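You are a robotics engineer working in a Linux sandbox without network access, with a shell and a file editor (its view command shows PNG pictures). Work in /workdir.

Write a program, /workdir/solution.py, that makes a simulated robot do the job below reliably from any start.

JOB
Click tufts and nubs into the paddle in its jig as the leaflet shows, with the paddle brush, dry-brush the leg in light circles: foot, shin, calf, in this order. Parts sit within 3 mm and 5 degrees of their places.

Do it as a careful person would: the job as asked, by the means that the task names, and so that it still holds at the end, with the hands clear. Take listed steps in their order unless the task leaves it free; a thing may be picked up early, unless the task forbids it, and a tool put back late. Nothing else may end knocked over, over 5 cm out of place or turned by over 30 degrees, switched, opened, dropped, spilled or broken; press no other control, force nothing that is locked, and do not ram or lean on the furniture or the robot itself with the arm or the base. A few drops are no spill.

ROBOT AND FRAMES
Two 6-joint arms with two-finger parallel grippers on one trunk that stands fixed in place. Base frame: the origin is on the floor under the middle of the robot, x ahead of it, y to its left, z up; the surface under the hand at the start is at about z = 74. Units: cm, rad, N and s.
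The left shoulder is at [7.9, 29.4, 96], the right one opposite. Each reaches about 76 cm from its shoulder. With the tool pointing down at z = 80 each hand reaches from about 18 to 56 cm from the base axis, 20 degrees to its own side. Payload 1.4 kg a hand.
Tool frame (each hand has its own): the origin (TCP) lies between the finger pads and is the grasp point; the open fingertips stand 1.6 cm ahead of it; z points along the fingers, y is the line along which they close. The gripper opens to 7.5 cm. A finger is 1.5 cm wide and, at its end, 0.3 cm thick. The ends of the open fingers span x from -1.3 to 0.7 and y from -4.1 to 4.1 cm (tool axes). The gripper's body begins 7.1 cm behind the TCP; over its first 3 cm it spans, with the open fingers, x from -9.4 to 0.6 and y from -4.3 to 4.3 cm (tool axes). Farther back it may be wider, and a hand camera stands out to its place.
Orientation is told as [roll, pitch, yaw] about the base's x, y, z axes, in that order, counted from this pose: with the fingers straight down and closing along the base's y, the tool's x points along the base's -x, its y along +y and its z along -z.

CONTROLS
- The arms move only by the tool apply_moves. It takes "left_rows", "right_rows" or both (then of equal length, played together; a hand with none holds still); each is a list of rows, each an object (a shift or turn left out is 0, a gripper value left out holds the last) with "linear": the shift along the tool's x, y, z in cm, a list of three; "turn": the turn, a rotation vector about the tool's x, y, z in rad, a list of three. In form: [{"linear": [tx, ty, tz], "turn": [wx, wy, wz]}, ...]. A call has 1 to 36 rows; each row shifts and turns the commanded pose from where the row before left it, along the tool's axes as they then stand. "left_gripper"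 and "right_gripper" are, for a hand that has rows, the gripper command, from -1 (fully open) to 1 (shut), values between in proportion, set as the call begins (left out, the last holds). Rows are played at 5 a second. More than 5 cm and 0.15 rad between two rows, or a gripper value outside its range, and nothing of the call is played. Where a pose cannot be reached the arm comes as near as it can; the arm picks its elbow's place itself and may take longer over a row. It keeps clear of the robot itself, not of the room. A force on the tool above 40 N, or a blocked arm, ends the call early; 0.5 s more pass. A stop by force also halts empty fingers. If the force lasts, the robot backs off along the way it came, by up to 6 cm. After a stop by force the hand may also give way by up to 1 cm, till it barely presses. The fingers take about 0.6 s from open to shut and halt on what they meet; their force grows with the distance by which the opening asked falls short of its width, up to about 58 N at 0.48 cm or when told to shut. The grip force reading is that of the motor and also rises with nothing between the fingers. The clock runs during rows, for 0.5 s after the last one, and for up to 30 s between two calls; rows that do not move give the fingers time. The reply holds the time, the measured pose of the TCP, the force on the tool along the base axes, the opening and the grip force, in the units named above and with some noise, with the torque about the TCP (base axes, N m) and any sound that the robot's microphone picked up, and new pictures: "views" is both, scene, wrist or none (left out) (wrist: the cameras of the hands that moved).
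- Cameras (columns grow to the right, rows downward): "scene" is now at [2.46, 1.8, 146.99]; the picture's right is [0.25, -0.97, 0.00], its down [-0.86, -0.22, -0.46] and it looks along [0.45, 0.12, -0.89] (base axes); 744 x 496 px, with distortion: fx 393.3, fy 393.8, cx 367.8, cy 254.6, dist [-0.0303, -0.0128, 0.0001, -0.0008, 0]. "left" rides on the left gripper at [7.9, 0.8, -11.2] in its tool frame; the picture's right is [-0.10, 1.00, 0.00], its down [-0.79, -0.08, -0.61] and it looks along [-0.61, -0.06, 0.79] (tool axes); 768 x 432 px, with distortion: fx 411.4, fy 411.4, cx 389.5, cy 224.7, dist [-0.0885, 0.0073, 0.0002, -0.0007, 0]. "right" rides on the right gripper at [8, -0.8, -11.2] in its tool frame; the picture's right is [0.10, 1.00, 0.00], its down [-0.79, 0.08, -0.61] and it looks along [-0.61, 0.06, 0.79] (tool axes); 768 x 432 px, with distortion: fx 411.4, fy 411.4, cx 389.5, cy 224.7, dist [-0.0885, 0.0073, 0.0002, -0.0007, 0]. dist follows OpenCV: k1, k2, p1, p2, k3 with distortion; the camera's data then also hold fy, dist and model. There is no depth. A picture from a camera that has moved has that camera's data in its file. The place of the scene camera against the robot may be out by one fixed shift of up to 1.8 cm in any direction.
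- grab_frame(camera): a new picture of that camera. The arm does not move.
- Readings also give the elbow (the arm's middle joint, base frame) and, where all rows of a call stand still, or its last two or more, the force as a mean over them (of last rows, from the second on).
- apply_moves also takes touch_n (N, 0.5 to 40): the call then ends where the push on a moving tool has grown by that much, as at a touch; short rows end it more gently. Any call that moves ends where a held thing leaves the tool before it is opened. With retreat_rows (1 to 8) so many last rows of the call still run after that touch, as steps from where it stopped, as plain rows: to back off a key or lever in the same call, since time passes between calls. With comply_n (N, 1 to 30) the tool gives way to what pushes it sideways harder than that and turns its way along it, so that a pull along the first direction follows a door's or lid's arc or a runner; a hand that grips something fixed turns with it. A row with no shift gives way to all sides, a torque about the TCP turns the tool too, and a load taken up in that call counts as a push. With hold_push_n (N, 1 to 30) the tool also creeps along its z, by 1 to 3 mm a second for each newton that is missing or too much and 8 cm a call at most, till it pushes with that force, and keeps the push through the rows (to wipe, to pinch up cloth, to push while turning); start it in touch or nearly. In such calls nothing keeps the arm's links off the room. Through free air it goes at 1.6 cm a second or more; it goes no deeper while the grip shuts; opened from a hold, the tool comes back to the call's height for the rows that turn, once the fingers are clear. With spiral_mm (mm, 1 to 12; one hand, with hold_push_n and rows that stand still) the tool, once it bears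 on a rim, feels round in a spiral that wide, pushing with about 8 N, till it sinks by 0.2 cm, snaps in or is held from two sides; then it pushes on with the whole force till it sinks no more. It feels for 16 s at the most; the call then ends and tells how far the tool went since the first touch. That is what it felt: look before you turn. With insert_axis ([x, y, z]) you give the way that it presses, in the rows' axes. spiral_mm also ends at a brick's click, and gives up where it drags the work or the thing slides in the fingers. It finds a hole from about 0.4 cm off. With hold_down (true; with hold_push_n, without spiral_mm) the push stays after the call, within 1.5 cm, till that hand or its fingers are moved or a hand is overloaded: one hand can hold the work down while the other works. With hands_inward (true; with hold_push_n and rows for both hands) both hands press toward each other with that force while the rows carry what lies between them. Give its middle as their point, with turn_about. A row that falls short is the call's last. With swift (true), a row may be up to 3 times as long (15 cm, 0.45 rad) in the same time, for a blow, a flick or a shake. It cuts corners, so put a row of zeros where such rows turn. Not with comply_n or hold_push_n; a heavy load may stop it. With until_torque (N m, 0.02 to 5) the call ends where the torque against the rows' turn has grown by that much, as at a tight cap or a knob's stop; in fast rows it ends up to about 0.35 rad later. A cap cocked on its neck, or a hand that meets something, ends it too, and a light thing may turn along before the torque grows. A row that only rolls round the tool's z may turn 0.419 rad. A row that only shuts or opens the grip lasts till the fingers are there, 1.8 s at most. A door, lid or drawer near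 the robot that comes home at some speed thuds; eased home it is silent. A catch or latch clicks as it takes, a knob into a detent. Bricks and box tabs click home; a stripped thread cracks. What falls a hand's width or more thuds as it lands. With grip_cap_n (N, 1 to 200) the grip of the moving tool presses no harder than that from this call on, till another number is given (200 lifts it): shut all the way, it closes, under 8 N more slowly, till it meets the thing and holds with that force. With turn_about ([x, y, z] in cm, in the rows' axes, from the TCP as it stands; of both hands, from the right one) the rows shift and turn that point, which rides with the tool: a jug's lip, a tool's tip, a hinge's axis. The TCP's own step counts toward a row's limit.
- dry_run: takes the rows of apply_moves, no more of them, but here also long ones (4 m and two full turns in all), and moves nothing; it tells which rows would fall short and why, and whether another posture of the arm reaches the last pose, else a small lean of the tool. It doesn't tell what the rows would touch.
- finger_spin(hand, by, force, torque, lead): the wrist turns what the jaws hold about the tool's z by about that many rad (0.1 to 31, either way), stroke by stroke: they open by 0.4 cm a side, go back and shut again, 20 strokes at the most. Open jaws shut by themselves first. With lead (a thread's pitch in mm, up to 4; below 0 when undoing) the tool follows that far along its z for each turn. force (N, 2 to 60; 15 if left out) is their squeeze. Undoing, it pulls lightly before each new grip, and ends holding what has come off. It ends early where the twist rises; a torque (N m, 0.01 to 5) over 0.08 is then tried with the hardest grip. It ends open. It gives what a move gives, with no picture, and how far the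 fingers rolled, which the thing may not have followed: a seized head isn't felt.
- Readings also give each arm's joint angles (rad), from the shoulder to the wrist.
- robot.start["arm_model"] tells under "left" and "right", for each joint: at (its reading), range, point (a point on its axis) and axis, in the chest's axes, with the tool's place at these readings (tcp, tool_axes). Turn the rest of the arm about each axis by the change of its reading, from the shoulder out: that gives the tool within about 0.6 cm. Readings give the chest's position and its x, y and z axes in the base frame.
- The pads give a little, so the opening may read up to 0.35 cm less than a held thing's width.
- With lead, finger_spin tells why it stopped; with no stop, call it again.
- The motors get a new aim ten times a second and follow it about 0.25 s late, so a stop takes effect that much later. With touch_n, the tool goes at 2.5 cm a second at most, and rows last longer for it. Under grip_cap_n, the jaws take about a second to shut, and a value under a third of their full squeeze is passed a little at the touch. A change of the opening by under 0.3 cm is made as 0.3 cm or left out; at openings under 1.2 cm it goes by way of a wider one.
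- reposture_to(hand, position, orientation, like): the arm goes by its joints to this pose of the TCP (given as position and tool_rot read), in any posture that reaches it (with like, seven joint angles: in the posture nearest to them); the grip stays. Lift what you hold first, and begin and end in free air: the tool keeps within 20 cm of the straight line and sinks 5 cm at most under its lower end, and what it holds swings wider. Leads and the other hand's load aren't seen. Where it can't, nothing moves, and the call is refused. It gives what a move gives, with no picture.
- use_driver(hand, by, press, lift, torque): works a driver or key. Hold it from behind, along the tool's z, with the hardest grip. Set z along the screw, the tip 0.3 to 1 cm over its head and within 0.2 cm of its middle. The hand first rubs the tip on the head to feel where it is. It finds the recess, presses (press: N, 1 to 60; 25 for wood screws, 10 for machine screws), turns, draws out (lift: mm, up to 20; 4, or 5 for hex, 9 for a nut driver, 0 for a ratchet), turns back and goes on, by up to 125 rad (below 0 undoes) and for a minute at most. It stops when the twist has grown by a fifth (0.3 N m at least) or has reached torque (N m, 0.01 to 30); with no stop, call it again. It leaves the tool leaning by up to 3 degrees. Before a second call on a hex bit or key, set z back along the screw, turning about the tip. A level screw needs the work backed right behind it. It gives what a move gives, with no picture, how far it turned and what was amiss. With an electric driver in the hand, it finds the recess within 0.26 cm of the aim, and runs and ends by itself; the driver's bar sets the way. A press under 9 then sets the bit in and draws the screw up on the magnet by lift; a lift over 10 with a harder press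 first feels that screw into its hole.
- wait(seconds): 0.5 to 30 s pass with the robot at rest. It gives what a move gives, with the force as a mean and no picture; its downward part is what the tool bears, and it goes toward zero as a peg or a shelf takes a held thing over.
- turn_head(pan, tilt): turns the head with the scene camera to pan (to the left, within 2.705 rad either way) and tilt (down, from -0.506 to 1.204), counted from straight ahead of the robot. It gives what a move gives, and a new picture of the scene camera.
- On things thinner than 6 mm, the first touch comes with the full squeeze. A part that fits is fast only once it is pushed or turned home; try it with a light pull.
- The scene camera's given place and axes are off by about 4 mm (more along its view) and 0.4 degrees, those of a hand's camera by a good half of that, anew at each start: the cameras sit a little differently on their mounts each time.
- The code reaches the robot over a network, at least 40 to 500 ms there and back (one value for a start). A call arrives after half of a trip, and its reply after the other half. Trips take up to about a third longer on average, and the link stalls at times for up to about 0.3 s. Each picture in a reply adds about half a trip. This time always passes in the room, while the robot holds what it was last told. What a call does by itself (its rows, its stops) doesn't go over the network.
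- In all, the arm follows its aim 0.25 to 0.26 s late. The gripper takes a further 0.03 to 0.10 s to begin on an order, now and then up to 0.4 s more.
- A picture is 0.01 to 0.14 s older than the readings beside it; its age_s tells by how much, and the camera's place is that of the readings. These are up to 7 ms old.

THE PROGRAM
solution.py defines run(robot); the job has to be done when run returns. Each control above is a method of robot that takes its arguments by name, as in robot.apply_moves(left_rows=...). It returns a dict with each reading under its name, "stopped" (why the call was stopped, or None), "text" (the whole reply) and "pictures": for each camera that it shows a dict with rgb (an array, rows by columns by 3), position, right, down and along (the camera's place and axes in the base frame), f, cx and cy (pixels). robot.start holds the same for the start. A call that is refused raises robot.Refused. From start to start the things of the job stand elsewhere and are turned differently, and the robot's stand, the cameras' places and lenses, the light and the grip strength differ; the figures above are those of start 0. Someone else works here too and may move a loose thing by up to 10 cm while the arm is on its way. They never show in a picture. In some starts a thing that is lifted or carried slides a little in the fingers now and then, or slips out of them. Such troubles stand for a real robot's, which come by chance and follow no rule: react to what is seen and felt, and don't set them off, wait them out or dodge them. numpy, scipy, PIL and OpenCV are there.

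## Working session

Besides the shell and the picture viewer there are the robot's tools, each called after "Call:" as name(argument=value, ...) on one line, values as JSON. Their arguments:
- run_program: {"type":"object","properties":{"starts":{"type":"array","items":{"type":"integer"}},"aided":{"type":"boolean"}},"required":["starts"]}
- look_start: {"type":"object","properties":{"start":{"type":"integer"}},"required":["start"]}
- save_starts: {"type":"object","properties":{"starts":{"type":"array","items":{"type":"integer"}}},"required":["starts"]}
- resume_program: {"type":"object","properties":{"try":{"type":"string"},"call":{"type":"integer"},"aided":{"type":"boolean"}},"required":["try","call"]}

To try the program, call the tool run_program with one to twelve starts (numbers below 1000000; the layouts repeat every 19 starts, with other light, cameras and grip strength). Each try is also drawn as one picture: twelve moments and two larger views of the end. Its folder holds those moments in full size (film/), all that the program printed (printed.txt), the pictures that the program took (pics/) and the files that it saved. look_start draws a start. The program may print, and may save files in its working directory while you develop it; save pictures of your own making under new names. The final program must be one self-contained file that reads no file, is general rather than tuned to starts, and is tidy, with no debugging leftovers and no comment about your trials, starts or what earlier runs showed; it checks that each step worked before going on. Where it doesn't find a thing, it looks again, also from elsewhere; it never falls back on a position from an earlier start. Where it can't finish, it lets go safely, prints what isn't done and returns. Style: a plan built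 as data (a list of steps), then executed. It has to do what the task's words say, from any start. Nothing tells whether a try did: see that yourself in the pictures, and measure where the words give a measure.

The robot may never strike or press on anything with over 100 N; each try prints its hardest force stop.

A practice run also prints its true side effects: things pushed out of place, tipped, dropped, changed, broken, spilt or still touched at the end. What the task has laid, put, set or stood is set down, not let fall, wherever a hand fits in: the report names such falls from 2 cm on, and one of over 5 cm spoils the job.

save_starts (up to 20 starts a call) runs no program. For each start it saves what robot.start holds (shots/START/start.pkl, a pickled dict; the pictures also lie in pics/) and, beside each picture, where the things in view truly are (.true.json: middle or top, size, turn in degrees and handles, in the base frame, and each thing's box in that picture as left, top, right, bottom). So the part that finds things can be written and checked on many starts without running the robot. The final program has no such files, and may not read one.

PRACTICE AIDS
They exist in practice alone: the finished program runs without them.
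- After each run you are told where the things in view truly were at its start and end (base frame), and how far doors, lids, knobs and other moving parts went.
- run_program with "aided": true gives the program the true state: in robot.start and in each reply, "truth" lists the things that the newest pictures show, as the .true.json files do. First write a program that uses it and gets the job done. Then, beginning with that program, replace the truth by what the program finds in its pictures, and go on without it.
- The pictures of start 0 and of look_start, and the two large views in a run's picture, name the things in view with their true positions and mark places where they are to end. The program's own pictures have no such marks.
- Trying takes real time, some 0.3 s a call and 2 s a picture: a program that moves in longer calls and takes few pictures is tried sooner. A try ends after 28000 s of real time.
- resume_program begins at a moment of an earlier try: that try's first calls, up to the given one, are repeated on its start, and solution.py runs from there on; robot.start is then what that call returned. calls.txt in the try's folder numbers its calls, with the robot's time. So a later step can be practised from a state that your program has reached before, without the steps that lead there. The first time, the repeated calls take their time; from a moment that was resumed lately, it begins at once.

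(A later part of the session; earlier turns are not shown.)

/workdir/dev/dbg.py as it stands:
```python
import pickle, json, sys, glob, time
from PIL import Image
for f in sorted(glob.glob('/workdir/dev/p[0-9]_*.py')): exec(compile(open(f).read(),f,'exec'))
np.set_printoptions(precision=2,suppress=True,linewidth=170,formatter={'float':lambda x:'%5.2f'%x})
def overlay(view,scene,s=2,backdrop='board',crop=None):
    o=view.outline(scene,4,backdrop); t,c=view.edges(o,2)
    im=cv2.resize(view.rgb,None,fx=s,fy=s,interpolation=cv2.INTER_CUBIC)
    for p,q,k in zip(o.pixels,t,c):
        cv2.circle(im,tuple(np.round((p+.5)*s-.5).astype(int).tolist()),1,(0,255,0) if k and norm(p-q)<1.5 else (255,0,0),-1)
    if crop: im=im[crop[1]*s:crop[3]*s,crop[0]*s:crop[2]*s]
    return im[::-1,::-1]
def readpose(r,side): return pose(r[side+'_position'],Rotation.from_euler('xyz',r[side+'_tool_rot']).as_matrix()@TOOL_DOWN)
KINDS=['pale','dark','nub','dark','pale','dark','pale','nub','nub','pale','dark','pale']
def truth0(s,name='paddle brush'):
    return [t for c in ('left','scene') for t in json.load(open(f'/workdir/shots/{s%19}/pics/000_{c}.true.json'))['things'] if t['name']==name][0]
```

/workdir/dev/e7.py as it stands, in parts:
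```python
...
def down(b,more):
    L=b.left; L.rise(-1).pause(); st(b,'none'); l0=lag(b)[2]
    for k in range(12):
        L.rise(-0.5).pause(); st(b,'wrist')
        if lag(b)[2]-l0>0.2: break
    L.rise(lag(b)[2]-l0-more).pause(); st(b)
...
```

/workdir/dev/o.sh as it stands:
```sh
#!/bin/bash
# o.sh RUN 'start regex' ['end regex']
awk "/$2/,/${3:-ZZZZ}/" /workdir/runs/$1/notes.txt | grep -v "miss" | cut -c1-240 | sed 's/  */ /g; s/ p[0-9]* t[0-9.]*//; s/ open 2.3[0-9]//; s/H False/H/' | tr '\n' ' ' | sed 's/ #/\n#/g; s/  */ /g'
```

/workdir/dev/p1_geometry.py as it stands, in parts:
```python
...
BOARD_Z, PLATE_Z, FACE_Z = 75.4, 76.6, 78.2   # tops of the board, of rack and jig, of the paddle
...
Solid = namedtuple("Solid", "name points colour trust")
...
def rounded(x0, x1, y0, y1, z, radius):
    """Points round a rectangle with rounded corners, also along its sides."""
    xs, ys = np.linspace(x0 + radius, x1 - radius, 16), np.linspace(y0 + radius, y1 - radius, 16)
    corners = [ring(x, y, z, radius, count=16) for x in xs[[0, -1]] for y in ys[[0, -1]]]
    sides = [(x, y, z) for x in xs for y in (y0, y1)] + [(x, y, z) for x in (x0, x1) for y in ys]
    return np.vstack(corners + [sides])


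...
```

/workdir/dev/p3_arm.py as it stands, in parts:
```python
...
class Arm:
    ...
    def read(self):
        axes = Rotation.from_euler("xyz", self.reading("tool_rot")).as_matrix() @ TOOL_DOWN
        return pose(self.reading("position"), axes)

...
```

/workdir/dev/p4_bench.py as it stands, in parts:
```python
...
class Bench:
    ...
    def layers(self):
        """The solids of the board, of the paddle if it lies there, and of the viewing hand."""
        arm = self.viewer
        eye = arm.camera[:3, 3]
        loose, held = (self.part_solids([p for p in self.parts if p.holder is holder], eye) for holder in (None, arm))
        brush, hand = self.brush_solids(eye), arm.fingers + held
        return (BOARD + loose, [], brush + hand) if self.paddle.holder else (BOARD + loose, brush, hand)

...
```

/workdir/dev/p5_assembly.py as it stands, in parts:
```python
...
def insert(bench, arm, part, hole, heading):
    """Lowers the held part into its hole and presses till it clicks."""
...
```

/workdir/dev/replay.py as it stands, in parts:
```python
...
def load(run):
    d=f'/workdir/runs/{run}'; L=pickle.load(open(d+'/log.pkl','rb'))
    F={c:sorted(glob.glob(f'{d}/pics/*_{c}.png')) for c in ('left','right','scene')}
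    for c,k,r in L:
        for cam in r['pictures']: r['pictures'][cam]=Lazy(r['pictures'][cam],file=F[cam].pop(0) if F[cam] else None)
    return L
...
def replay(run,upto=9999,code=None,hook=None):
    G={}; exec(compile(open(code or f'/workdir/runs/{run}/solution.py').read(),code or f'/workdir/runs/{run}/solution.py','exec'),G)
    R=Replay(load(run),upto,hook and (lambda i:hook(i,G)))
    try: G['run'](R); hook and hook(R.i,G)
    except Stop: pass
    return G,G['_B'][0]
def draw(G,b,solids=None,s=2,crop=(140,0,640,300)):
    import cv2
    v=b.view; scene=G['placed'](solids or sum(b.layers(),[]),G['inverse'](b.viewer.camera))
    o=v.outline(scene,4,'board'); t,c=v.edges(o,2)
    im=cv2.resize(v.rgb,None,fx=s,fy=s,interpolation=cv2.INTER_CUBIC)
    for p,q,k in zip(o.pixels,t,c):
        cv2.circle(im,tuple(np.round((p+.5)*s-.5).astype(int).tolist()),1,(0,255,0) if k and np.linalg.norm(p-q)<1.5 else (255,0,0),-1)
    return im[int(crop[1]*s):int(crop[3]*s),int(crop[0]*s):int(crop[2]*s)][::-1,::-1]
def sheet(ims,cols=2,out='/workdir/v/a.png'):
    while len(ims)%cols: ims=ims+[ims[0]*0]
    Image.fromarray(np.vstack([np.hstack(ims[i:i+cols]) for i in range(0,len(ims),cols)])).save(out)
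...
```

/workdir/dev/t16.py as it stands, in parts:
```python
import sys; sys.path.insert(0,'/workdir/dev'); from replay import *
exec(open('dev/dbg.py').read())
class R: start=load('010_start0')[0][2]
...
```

```bash
cd /workdir; dev/o.sh 014_start34 '#40 '
```

```text
#40 L2 F[-0.5, -0.6, 1.6] H -0.17 at [1.93 -15.62] lag [-0.28 0.05 -0.24] q [ -5 11 10 -21 -28 4] tilt [-1.16 -0.39] (79.1, 79.4) TRUTH [42.7, 35.2, 82.9] 177 [81.5, 84.4] dir [0.48 -0.88 -0.05] mine [-9.02 20.09 82.55] 178.8 [0.47 -0.88 -0.02] 
#41 L2 F[-1.9, 2.7, 4.5] H -0.47 at [2.38 -16.01] lag [0.04 -0.42 1.14] q [ -6 11 15 -45 13 5] tilt [1.34 -0.06] (79.2, 79.3) TRUTH [43.0, 34.9, 82.5] 179 [81.4, 83.5] dir [0.50 -0.86 0.02] mine [-8.70 19.78 81.92] 178.7 [0.48 -0.88 0.02] 
#42 L36 F[-3.7, -2.8, 3.1] 
#43 L36 F[-3.7, -3.2, 4.2] 
#44 L2 F[-2.0, -3.8, 2.6] H -0.55 at [2.54 -16.09] lag [0.16 -0.52 1.09] q [ -5 4 6 -28 26 -1] tilt [2.04 -0.09] (79.1, 79.4) 
#45 L36 F[-0.8, -3.4, 2.3] 
#46 L2 F[2.9, -0.2, 1.6] H -0.61 at [2.94 -15.91] lag [0.57 -0.35 1.10] q [-10 9 6 -15 25 -20] tilt [1.66 -0.27] (79.1, 79.4) 
#47 L36 F[-2.1, 2.8, 3.0] 
#48 L2 F[-3.8, -0.1, 2.6] H -0.55 at [1.87 -16.39] lag [-0.51 -0.80 0.98] q [ -2 4 5 -48 18 26] tilt [1.95 0.09] (79.1, 79.5) 
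#49 L3 F[-0.6, -3.6, 2.1] H -0.64 at [2.04 -13.91] lag [0.49 -0.18 0.82] q [ -8 9 5 -11 16 -15] tilt [1.51 -0.60] (79.2, 79.5) 
#50 L3 F[2.8, 2.5, 0.9] H -0.52 at [0.33 -13.01] lag [0.69 0.05 0.68] q [ -7 1 13 -9 17 -21] tilt [1.97 -0.53] (79.2, 79.5) 
#51 L3 F[2.3, 3.1, 0.1] H -0.47 at [-1.97 -14.07] lag [0.31 -0.07 0.51] q [ -5 2 9 -16 9 -12] tilt [2.04 -0.28] (79.2, 79.5) 
#52 L3 F[0.6, 4.7, 0.0] H -0.48 at [-3.28 -16.10] lag [-0.19 -0.12 0.48] q [ 2 2 11 -30 2 15] tilt [1.87 -0.64] (79.1, 79.4) 
#53 L3 F[-1.2, 4.6, 0.2] H -0.45 at [-2.61 -18.13] lag [-0.31 -0.31 0.75] q [ 3 0 15 -44 10 29] tilt [1.97 -0.60] (79.1, 79.5) 
#54 L3 F[-4.0, 0.1, 3.7] H -0.54 at [-0.84 -19.16] lag [-0.47 -0.70 0.97] q [ -1 9 4 -44 16 27] tilt [1.72 -0.34] (79.1, 79.4) 
#55 L3 F[-5.0, -2.4, 3.7] H -0.61 at [1.18 -18.23] lag [-0.38 -0.69 1.05] q [ -3 9 9 -48 16 25] tilt [1.50 -0.28] (79.1, 79.4) 
#56 L3 F[-0.7, -4.0, 2.7] H -0.68 at [2.45 -16.09] lag [0.08 -0.50 0.95] q [ -6 7 6 -29 18 -2] tilt [1.58 -0.00] (79.1, 79.4) 
#57 L9 F[2.7, 2.8, 1.2] fix [0.12 -0.00 -0.07] [0.01 0.80 -0.00] tip [-9.56 15.27 87.99] sup 1.0 H True 6.23 at [3.96 -25.04] lag [-0.48 0.08 -0.70] q [ 1 -3 5 -22 -24 17] tilt [-1.72 1.16] (86.0, 86.1) TRUTH [44.7, 25.7, 89.5] 179 [88.5, 90.5] dir [0.49 -0.87 -0.02] mine [-6.74 10.58 89.02] 177.9 [0.48 -0.88 -0.03] 
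#58 L6 F[-2.0, -2.9, 0.6] fix [-0.05 0.04 0.05] [-0.24 -0.33 0.00] tip [-10.86 26.39 88.13] sup 0.99 H True 6.41 at [5.96 -11.36] lag [-0.57 -0.20 -0.81] q [ -3 6 3 -27 -34 18] tilt [-1.54 0.26] (86.2, 86.3) TRUTH [44.8, 37.8, 89.7] 179 [88.7, 90.7] dir [0.75 -0.66 -0.02] mine [-6.68 22.85 89.18] 178.4 [0.74 -0.68 -0.03] 
#59 L10 F[-1.6, -2.4, -1.0] fix [-0.01 0.05 0.07] [-0.55 -0.13 0.00] tip [-16.21 33.88 84.43] sup 0.9 H True 2.79 at [0.76 -3.68] lag [-0.31 -0.17 -0.41] q [ -7 14 0 -7 -29 6] tilt [-1.20 0.15] (82.5, 82.6) TRUTH [39.5, 45.3, 86.0] 179 [85.0, 87.0] dir [0.75 -0.66 -0.02] mine [-12.03 30.36 85.51] 178.8 [0.74 -0.67 -0.02] 
#60 L2 F[-1.4, -2.2, 0.2] H 1.82 at [0.76 -3.55] lag [-0.30 -0.04 -0.39] q [ -5 9 9 -14 -29 7] tilt [-1.15 0.32] (81.5, 81.6) 
#61 L2 F[-0.5, -2.3, 0.3] H 1.31 at [0.73 -3.60] lag [-0.34 -0.08 -0.40] q [ -4 10 4 -11 -28 8] tilt [-1.08 0.29] (81.0, 81.1) TRUTH [39.6, 45.4, 84.5] 179 [83.5, 85.5] dir [0.75 -0.66 -0.02] mine [-12.06 30.45 84.02] 178.9 [0.74 -0.67 -0.02] 
#62 L2 F[-1.6, -2.8, 0.3] H 0.79 at [0.69 -3.48] lag [-0.37 0.05 -0.44] q [ -2 6 10 -18 -30 8] tilt [-1.10 0.54] (80.5, 80.5) TRUTH [39.6, 45.4, 84.0] 179 [83.0, 84.9] dir [0.75 -0.66 0.00] mine [-12.09 30.57 83.50] 178.8 [0.74 -0.67 -0.02] 
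#63 L2 F[0.0, -0.3, 0.3] H 0.26 at [0.77 -3.53] lag [-0.28 -0.01 -0.44] q [ -5 9 7 -11 -30 6] tilt [-1.21 0.28] (79.9, 80.1) TRUTH [39.6, 45.4, 83.5] 179 [82.5, 84.5] dir [0.75 -0.66 0.00] mine [-12.01 30.51 82.98] 178.8 [0.74 -0.67 -0.02] 
#64 L2 F[-0.6, -2.8, -0.4] H -0.15 at [0.76 -3.57] lag [-0.30 -0.05 -0.36] q [ -5 9 9 -18 -29 7] tilt [-1.09 0.46] (79.5, 79.6) TRUTH [39.6, 45.4, 83.0] 179 [82.0, 84.0] dir [0.75 -0.66 -0.02] mine [-12.02 30.49 82.56] 178.8 [0.74 -0.67 -0.02] 
#65 L2 F[-0.6, 0.1, 0.7] H -0.5 at [0.74 -3.61] lag [-0.33 -0.10 -0.22] q [ -3 11 7 -20 -25 9] tilt [-0.86 0.47] (79.2, 79.2) TRUTH [39.6, 45.3, 82.6] 179 [81.7, 83.6] dir [0.75 -0.66 -0.02] mine [-12.06 30.45 82.18] 179.0 [0.74 -0.67 -0.02] 
#66 L2 F[-1.3, -0.2, 2.4] H -0.56 at [1.00 -3.71] lag [-0.10 -0.24 0.24] q [ -5 13 5 -21 -10 5] tilt [-0.04 0.45] (79.2, 79.2) TRUTH [39.7, 45.3, 82.5] 180 [81.6, 83.4] dir [0.75 -0.66 0.00] mine [-11.86 30.36 82.02] 179.6 [0.74 -0.67 -0.00] 
#67 L2 F[-3.0, 1.9, 6.0] H -0.7 at [1.46 -3.77] lag [0.26 -0.40 1.48] q [ -3 15 8 -37 28 8] tilt [2.17 0.40] (79.1, 79.6) TRUTH [40.0, 45.2, 82.3] 176 [80.6, 84.1] dir [0.76 -0.64 0.07] mine [-11.55 30.31 81.59] 177.8 [0.75 -0.66 0.04] 
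#68 L36 F[-2.7, -3.4, 3.9] 
#69 L36 F[-2.9, -4.3, 4.6] 
#70 L2 F[0.1, -4.0, 1.5] H -0.96 at [1.34 -4.02] lag [0.15 -0.64 1.21] q [ -6 14 0 -27 24 14] tilt [1.94 0.09] (79.1, 79.8) 
#71 L36 F[-4.2, -2.5, 4.4] 
#72 L3 F[-2.3, -3.7, 2.8] H -1.79 at [1.32 -4.24] lag [0.15 -0.87 1.15] q [-10 10 5 -35 23 18] tilt [2.00 0.38] (79.1, 80.4) 
#73 L3 F[1.0, -3.9, 2.4] H -1.81 at [1.09 -1.65] lag [0.70 -0.18 1.04] q [-12 9 6 -10 24 -15] tilt [2.00 0.24] (79.1, 80.4) 
#74 L3 F[0.5, -2.8, 2.1] H -1.8 at [-0.68 -0.48] lag [0.82 0.32 0.81] q [-11 3 14 -4 20 -22] tilt [2.04 0.04] (79.1, 80.4) 
#75 L3 F[1.9, 1.9, 0.5] H -1.72 at [-2.58 -1.28] lag [0.79 0.43 0.66] q [ -9 -1 16 -2 21 -21] tilt [2.41 -0.06] (79.1, 80.4) 
#76 L3 F[0.5, 2.6, -0.1] H -1.94 at [-3.98 -3.84] lag [0.19 -0.07 0.30] q [ -8 5 9 -18 -2 -10] tilt [1.70 0.80] (78.8, 80.1) 
#77 L3 F[-3.8, 4.1, -0.2] H -1.89 at [-3.53 -6.00] lag [-0.14 -0.34 0.48] q [ -1 5 10 -31 2 19] tilt [1.83 0.28] (78.8, 80.1) 
#78 L3 F[-4.0, 1.0, 0.7] H -1.66 at [-1.66 -7.01] lag [-0.17 -0.70 1.01] q [ 0 7 8 -45 18 32] tilt [2.24 0.34] (79.1, 80.4) 
#79 L3 F[-4.4, -3.7, 4.0] H -1.83 at [0.15 -6.31] lag [-0.24 -0.93 1.06] q [ -2 10 3 -42 20 38] tilt [1.94 0.08] (79.1, 80.4) 
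#80 L3 F[-1.2, -4.1, 1.9] H -1.85 at [1.35 -4.19] lag [0.18 -0.82 1.12] q [-10 15 -3 -25 21 10] tilt [1.80 0.29] (79.1, 80.4) 
#81 L9 F[1.7, 3.0, 0.0] fix [0.03 -0.06 -0.11] [0.41 0.21 0.00] tip [-10.81 26.09 87.97] sup 0.99 H True 6.29 at [5.99 -11.72] lag [-0.11 -0.35 -0.55] q [-10 -7 8 -14 -16 5] tilt [-1.36 0.34] (87.5, 88.4) TRUTH [44.7, 37.6, 90.5] 172 [87.9, 93.1] dir [0.73 -0.66 0.14] mine [-6.63 22.56 89.03] 178.6 [0.74 -0.68 -0.02] == turn 
#82 L36 F[-3.3, 0.9, -4.6] 
#83 L3 F[-3.9, 1.6, -3.5] 
#84 R20 open 5.00 F[-2.8, -2.5, 0.3] 
#85 R6 open 5.00 F[-2.9, -2.9, -0.2] TRUTH [39.2, 9.5, 98.7] 112 [85.6, 111.8] dir [-0.43 0.05 -0.90] mine [-11.52 -7.31 98.59] 102.8 [-0.33 -0.07 -0.94] 
#86 R2 open 1.52 F[-3.5, -3.8, 0.3] 
#87 L1 open 5.00 F[0.7, 0.4, -1.3] GRIP [-0.22 0.04 -0.06 -0.65 0.83 -0.40] 
#88 L10 open 5.00 F[2.0, -0.8, 2.2] 
#89 R24 open 1.52 F[0.3, -1.4, 1.4] 
#90 L1 open 5.00 F[-1.9, -0.1, -0.9] BRUSH True 0.83 [-0.39 0.71 -0.18 -1.52 1.04 1.70] TRUTH [39.6, 8.7, 96.7] 17 [94.1, 99.3] dir [0.85 -0.52 -0.05] mine [-11.82 -6.67 97.00] 17.9 [0.84 -0.54 -0.05] 
#91 L5 open 5.00 F[-3.6, 1.8, -1.9] BRUSH True 0.83 [-0.02 -0.08 -0.17 0.20 -0.50 -0.27] TRUTH [39.6, 8.7, 96.7] 17 [94.1, 99.3] dir [0.85 -0.52 -0.05] mine [-11.91 -6.77 96.89] 17.6 [0.84 -0.54 -0.04] 
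#92 L5 open 5.00 F[3.7, 0.1, 1.5] BRUSH True 0.83 [0.24 -0.04 -0.04 0.07 -0.03 -0.00] TRUTH [39.6, 8.7, 96.7] 17 [94.1, 99.2] dir [0.85 -0.52 -0.03] mine [-11.73 -6.94 96.85] 17.5 [0.84 -0.54 -0.04] 
#93 L2 open 5.00 F[-2.7, 2.3, -1.6] BRUSH True 0.87 [-0.01 0.02 -0.05 -0.41 0.06 0.01] TRUTH [39.5, 8.7, 96.7] 17 [94.1, 99.2] dir [0.85 -0.53 -0.04] mine [-11.74 -6.93 96.80] 18.0 [0.84 -0.54 -0.04] TRUTH [39.5, 8.7, 96.7] 17 [94.1, 99.2] dir [0.85 -0.53 -0.04] mine [-11.74 -6.93 96.80] 18.0 [0.84 -0.54 -0.04] 
#94 L2 F[1.4, 0.6, 1.0] 
#95 R1 open 5.03 F[-0.6, 0.0, 0.1] GRIP [0.00 0.01 -0.01 0.53 0.93 -0.49] 
#96 R6 open 5.03 F[-1.1, 0.9, 1.9] 
#97 R24 open 5.03 F[-1.7, 1.7, -1.2] == put 
#98 L9 F[-0.2, 0.5, 0.4] fix [0.07 0.08 -0.10] [-0.30 0.06 0.61] tip [-14.99 0.23 86.13] sup 0.79 BRUSH True 0.9 [0.03 -0.03 -0.01 0.88 -0.15 -0.07] TRUTH [43.5, 15.4, 87.4] 2 [86.2, 88.6] dir [1.00 0.00 -0.04] mine [-7.50 0.10 87.36] 1.7 [1.00 -0.01 -0.03] 
#99 L4 F[0.0, -0.1, 1.4] fix [-0.06 0.10 0.08] [-0.05 0.19 -0.26] tip [-15.09 0.42 80.22] sup 0.82 BRUSH True 0.91 [0.01 -0.00 -0.01 0.21 -0.05 -0.00] TRUTH [43.5, 15.5, 81.5] 1 [80.4, 82.6] dir [1.00 0.00 -0.02] mine [-7.59 0.30 81.48] 1.5 [1.00 -0.01 -0.02] 
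#100 L4 F[-1.1, -0.1, 0.7] fix [-0.09 0.12 0.19] [-0.05 0.31 -0.55] tip [-14.55 0.38 78.46] sup 0.87 BRUSH True 0.91 [-0.01 -0.00 0.00 0.08 -0.01 -0.01] TRUTH [44.1, 15.3, 79.6] 1 [78.6, 80.7] dir [1.00 0.00 -0.02] mine [-7.06 0.23 79.69] 1.6 [1.00 -0.02 -0.02] 
#101 L2 F[0.2, 0.6, 0.9] fix [-0.34 0.34 0.31] [0.39 0.17 0.09] tip [-14.89 0.62 78.24] sup 0.84 BRUSH True 0.9 [-0.00 -0.00 0.00 0.00 0.02 -0.01] TRUTH [44.1, 15.2, 79.1] 1 [78.0, 80.2] dir [1.00 -0.02 -0.02] mine [-7.39 0.45 79.45] 1.9 [1.00 -0.02 -0.03] 
#102 L4 F[-2.9, 2.1, 6.2] fix [-0.09 0.24 0.06] [0.08 -0.19 0.27] tip [-14.71 0.65 76.44] sup 0.83 BRUSH True 0.91 [-0.01 -0.01 0.06 -0.42 -1.16 -0.19] TRUTH [44.5, 15.1, 77.4] 0 [76.6, 78.3] dir [1.00 -0.02 0.00] mine [-7.22 0.48 77.79] 1.0 [1.00 -0.02 -0.00] 
#103 L1 open 5.03 F[-1.4, 1.4, 7.0] 
#104 L4 open 5.03 F[1.3, 0.2, -1.3] TRUTH [44.5, 15.1, 77.4] 0 [76.6, 78.2] dir [1.00 -0.02 0.00] mine [-6.35 -0.05 83.60] 1.5 [1.00 -0.02 0.02] 
```

```bash
cd /workdir && python3 - <<'E'
import sys,glob; sys.path.insert(0,'dev'); from replay import *
import cv2
L=load('014_start34')
ims=[L[i][2]['pictures']['left']['rgb'][::-1,::-1][60:360,0:560] for i in (17,99,101,102)]
ims+=[cv2.resize(L[i][2]['pictures']['scene']['rgb'][170:300,40:283],(560,300),interpolation=cv2.INTER_CUBIC) for i in (12,104)]
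sheet(ims,2)
E
```

```text
(no output)
```

View /workdir/v/a.png

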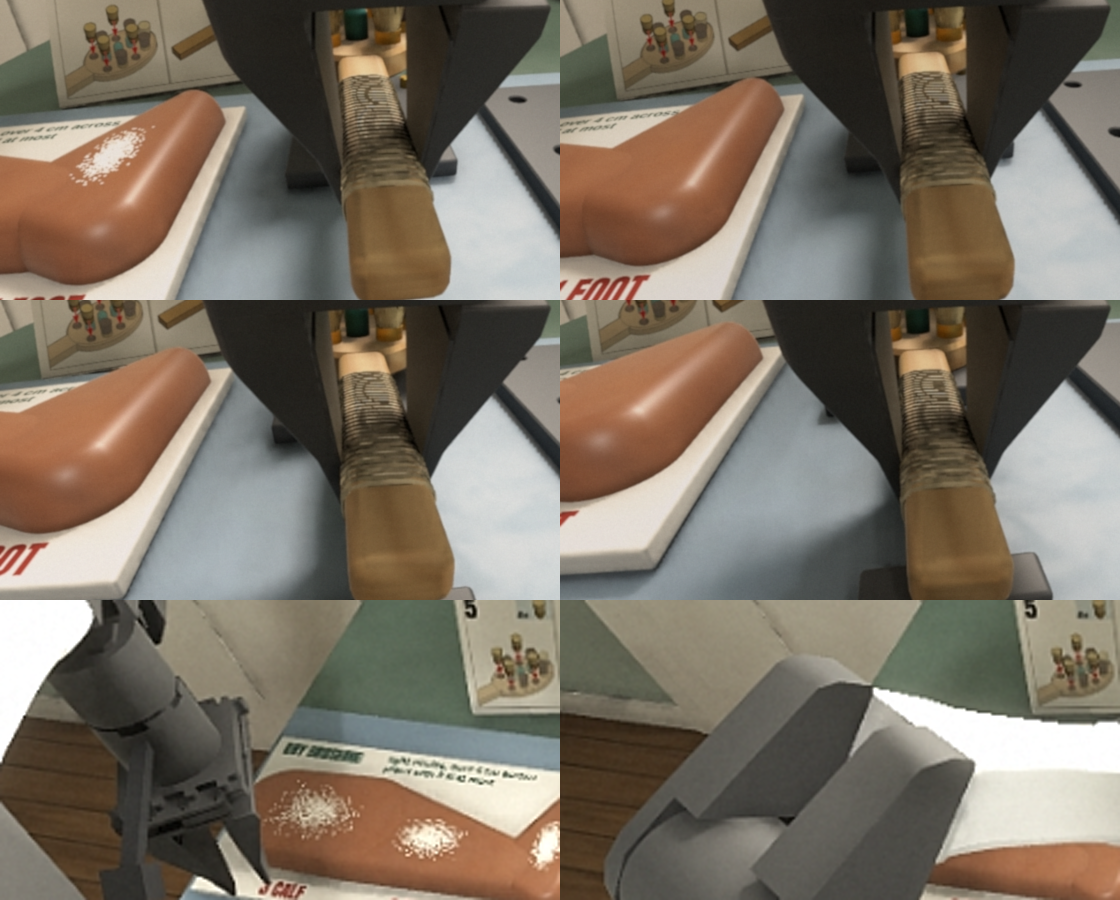

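```bash
cd /workdir
python3 - <<'E'
import sys,glob; sys.path.insert(0,'dev'); from replay import *
import cv2
L=load('014_start34')
ims=[cv2.resize(L[i][2]['pictures']['scene']['rgb'][120:340,0:330],None,fx=1.2,fy=1.2) for i in (57,81,84)]
ims+=[cv2.resize(L[i][2]['pictures'][c]['rgb'],(396,264)) for i,c in ((58,'left'),(81,'left'),(84,'right'))]
sheet(ims,3)
E
```

```text
(no output)
```

View /workdir/v/a.png

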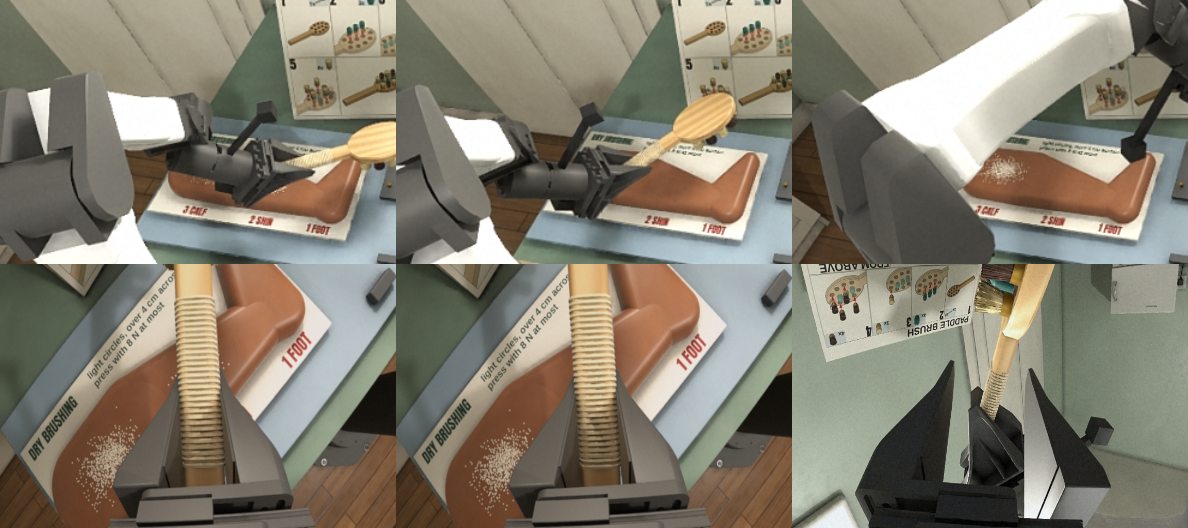

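```bash
cd /workdir && cat > dev/t18.py <<'E'
import sys; sys.path.insert(0,'/workdir/dev'); from replay import *
exec(open('dev/dbg.py').read())
ims=[]
def hook(i,G):
    if i in (13,14,15,17,98,99,100,102):
        b=G['_B'][0]
        rest=[Solid('rest',np.vstack([rounded(-19.9,-18.3,-2.4,2.4,z,.2) for z in (BOARD_Z,PLATE_Z)]),'shade',.5)]
        ims.append(draw(G,b,rest+sum(b.layers(),[]),.8,(0,0,768,330)))
replay('014_start34',102,hook=hook); sheet(ims,2)
E
python3 dev/t18.py
```

```text
(no output)
```

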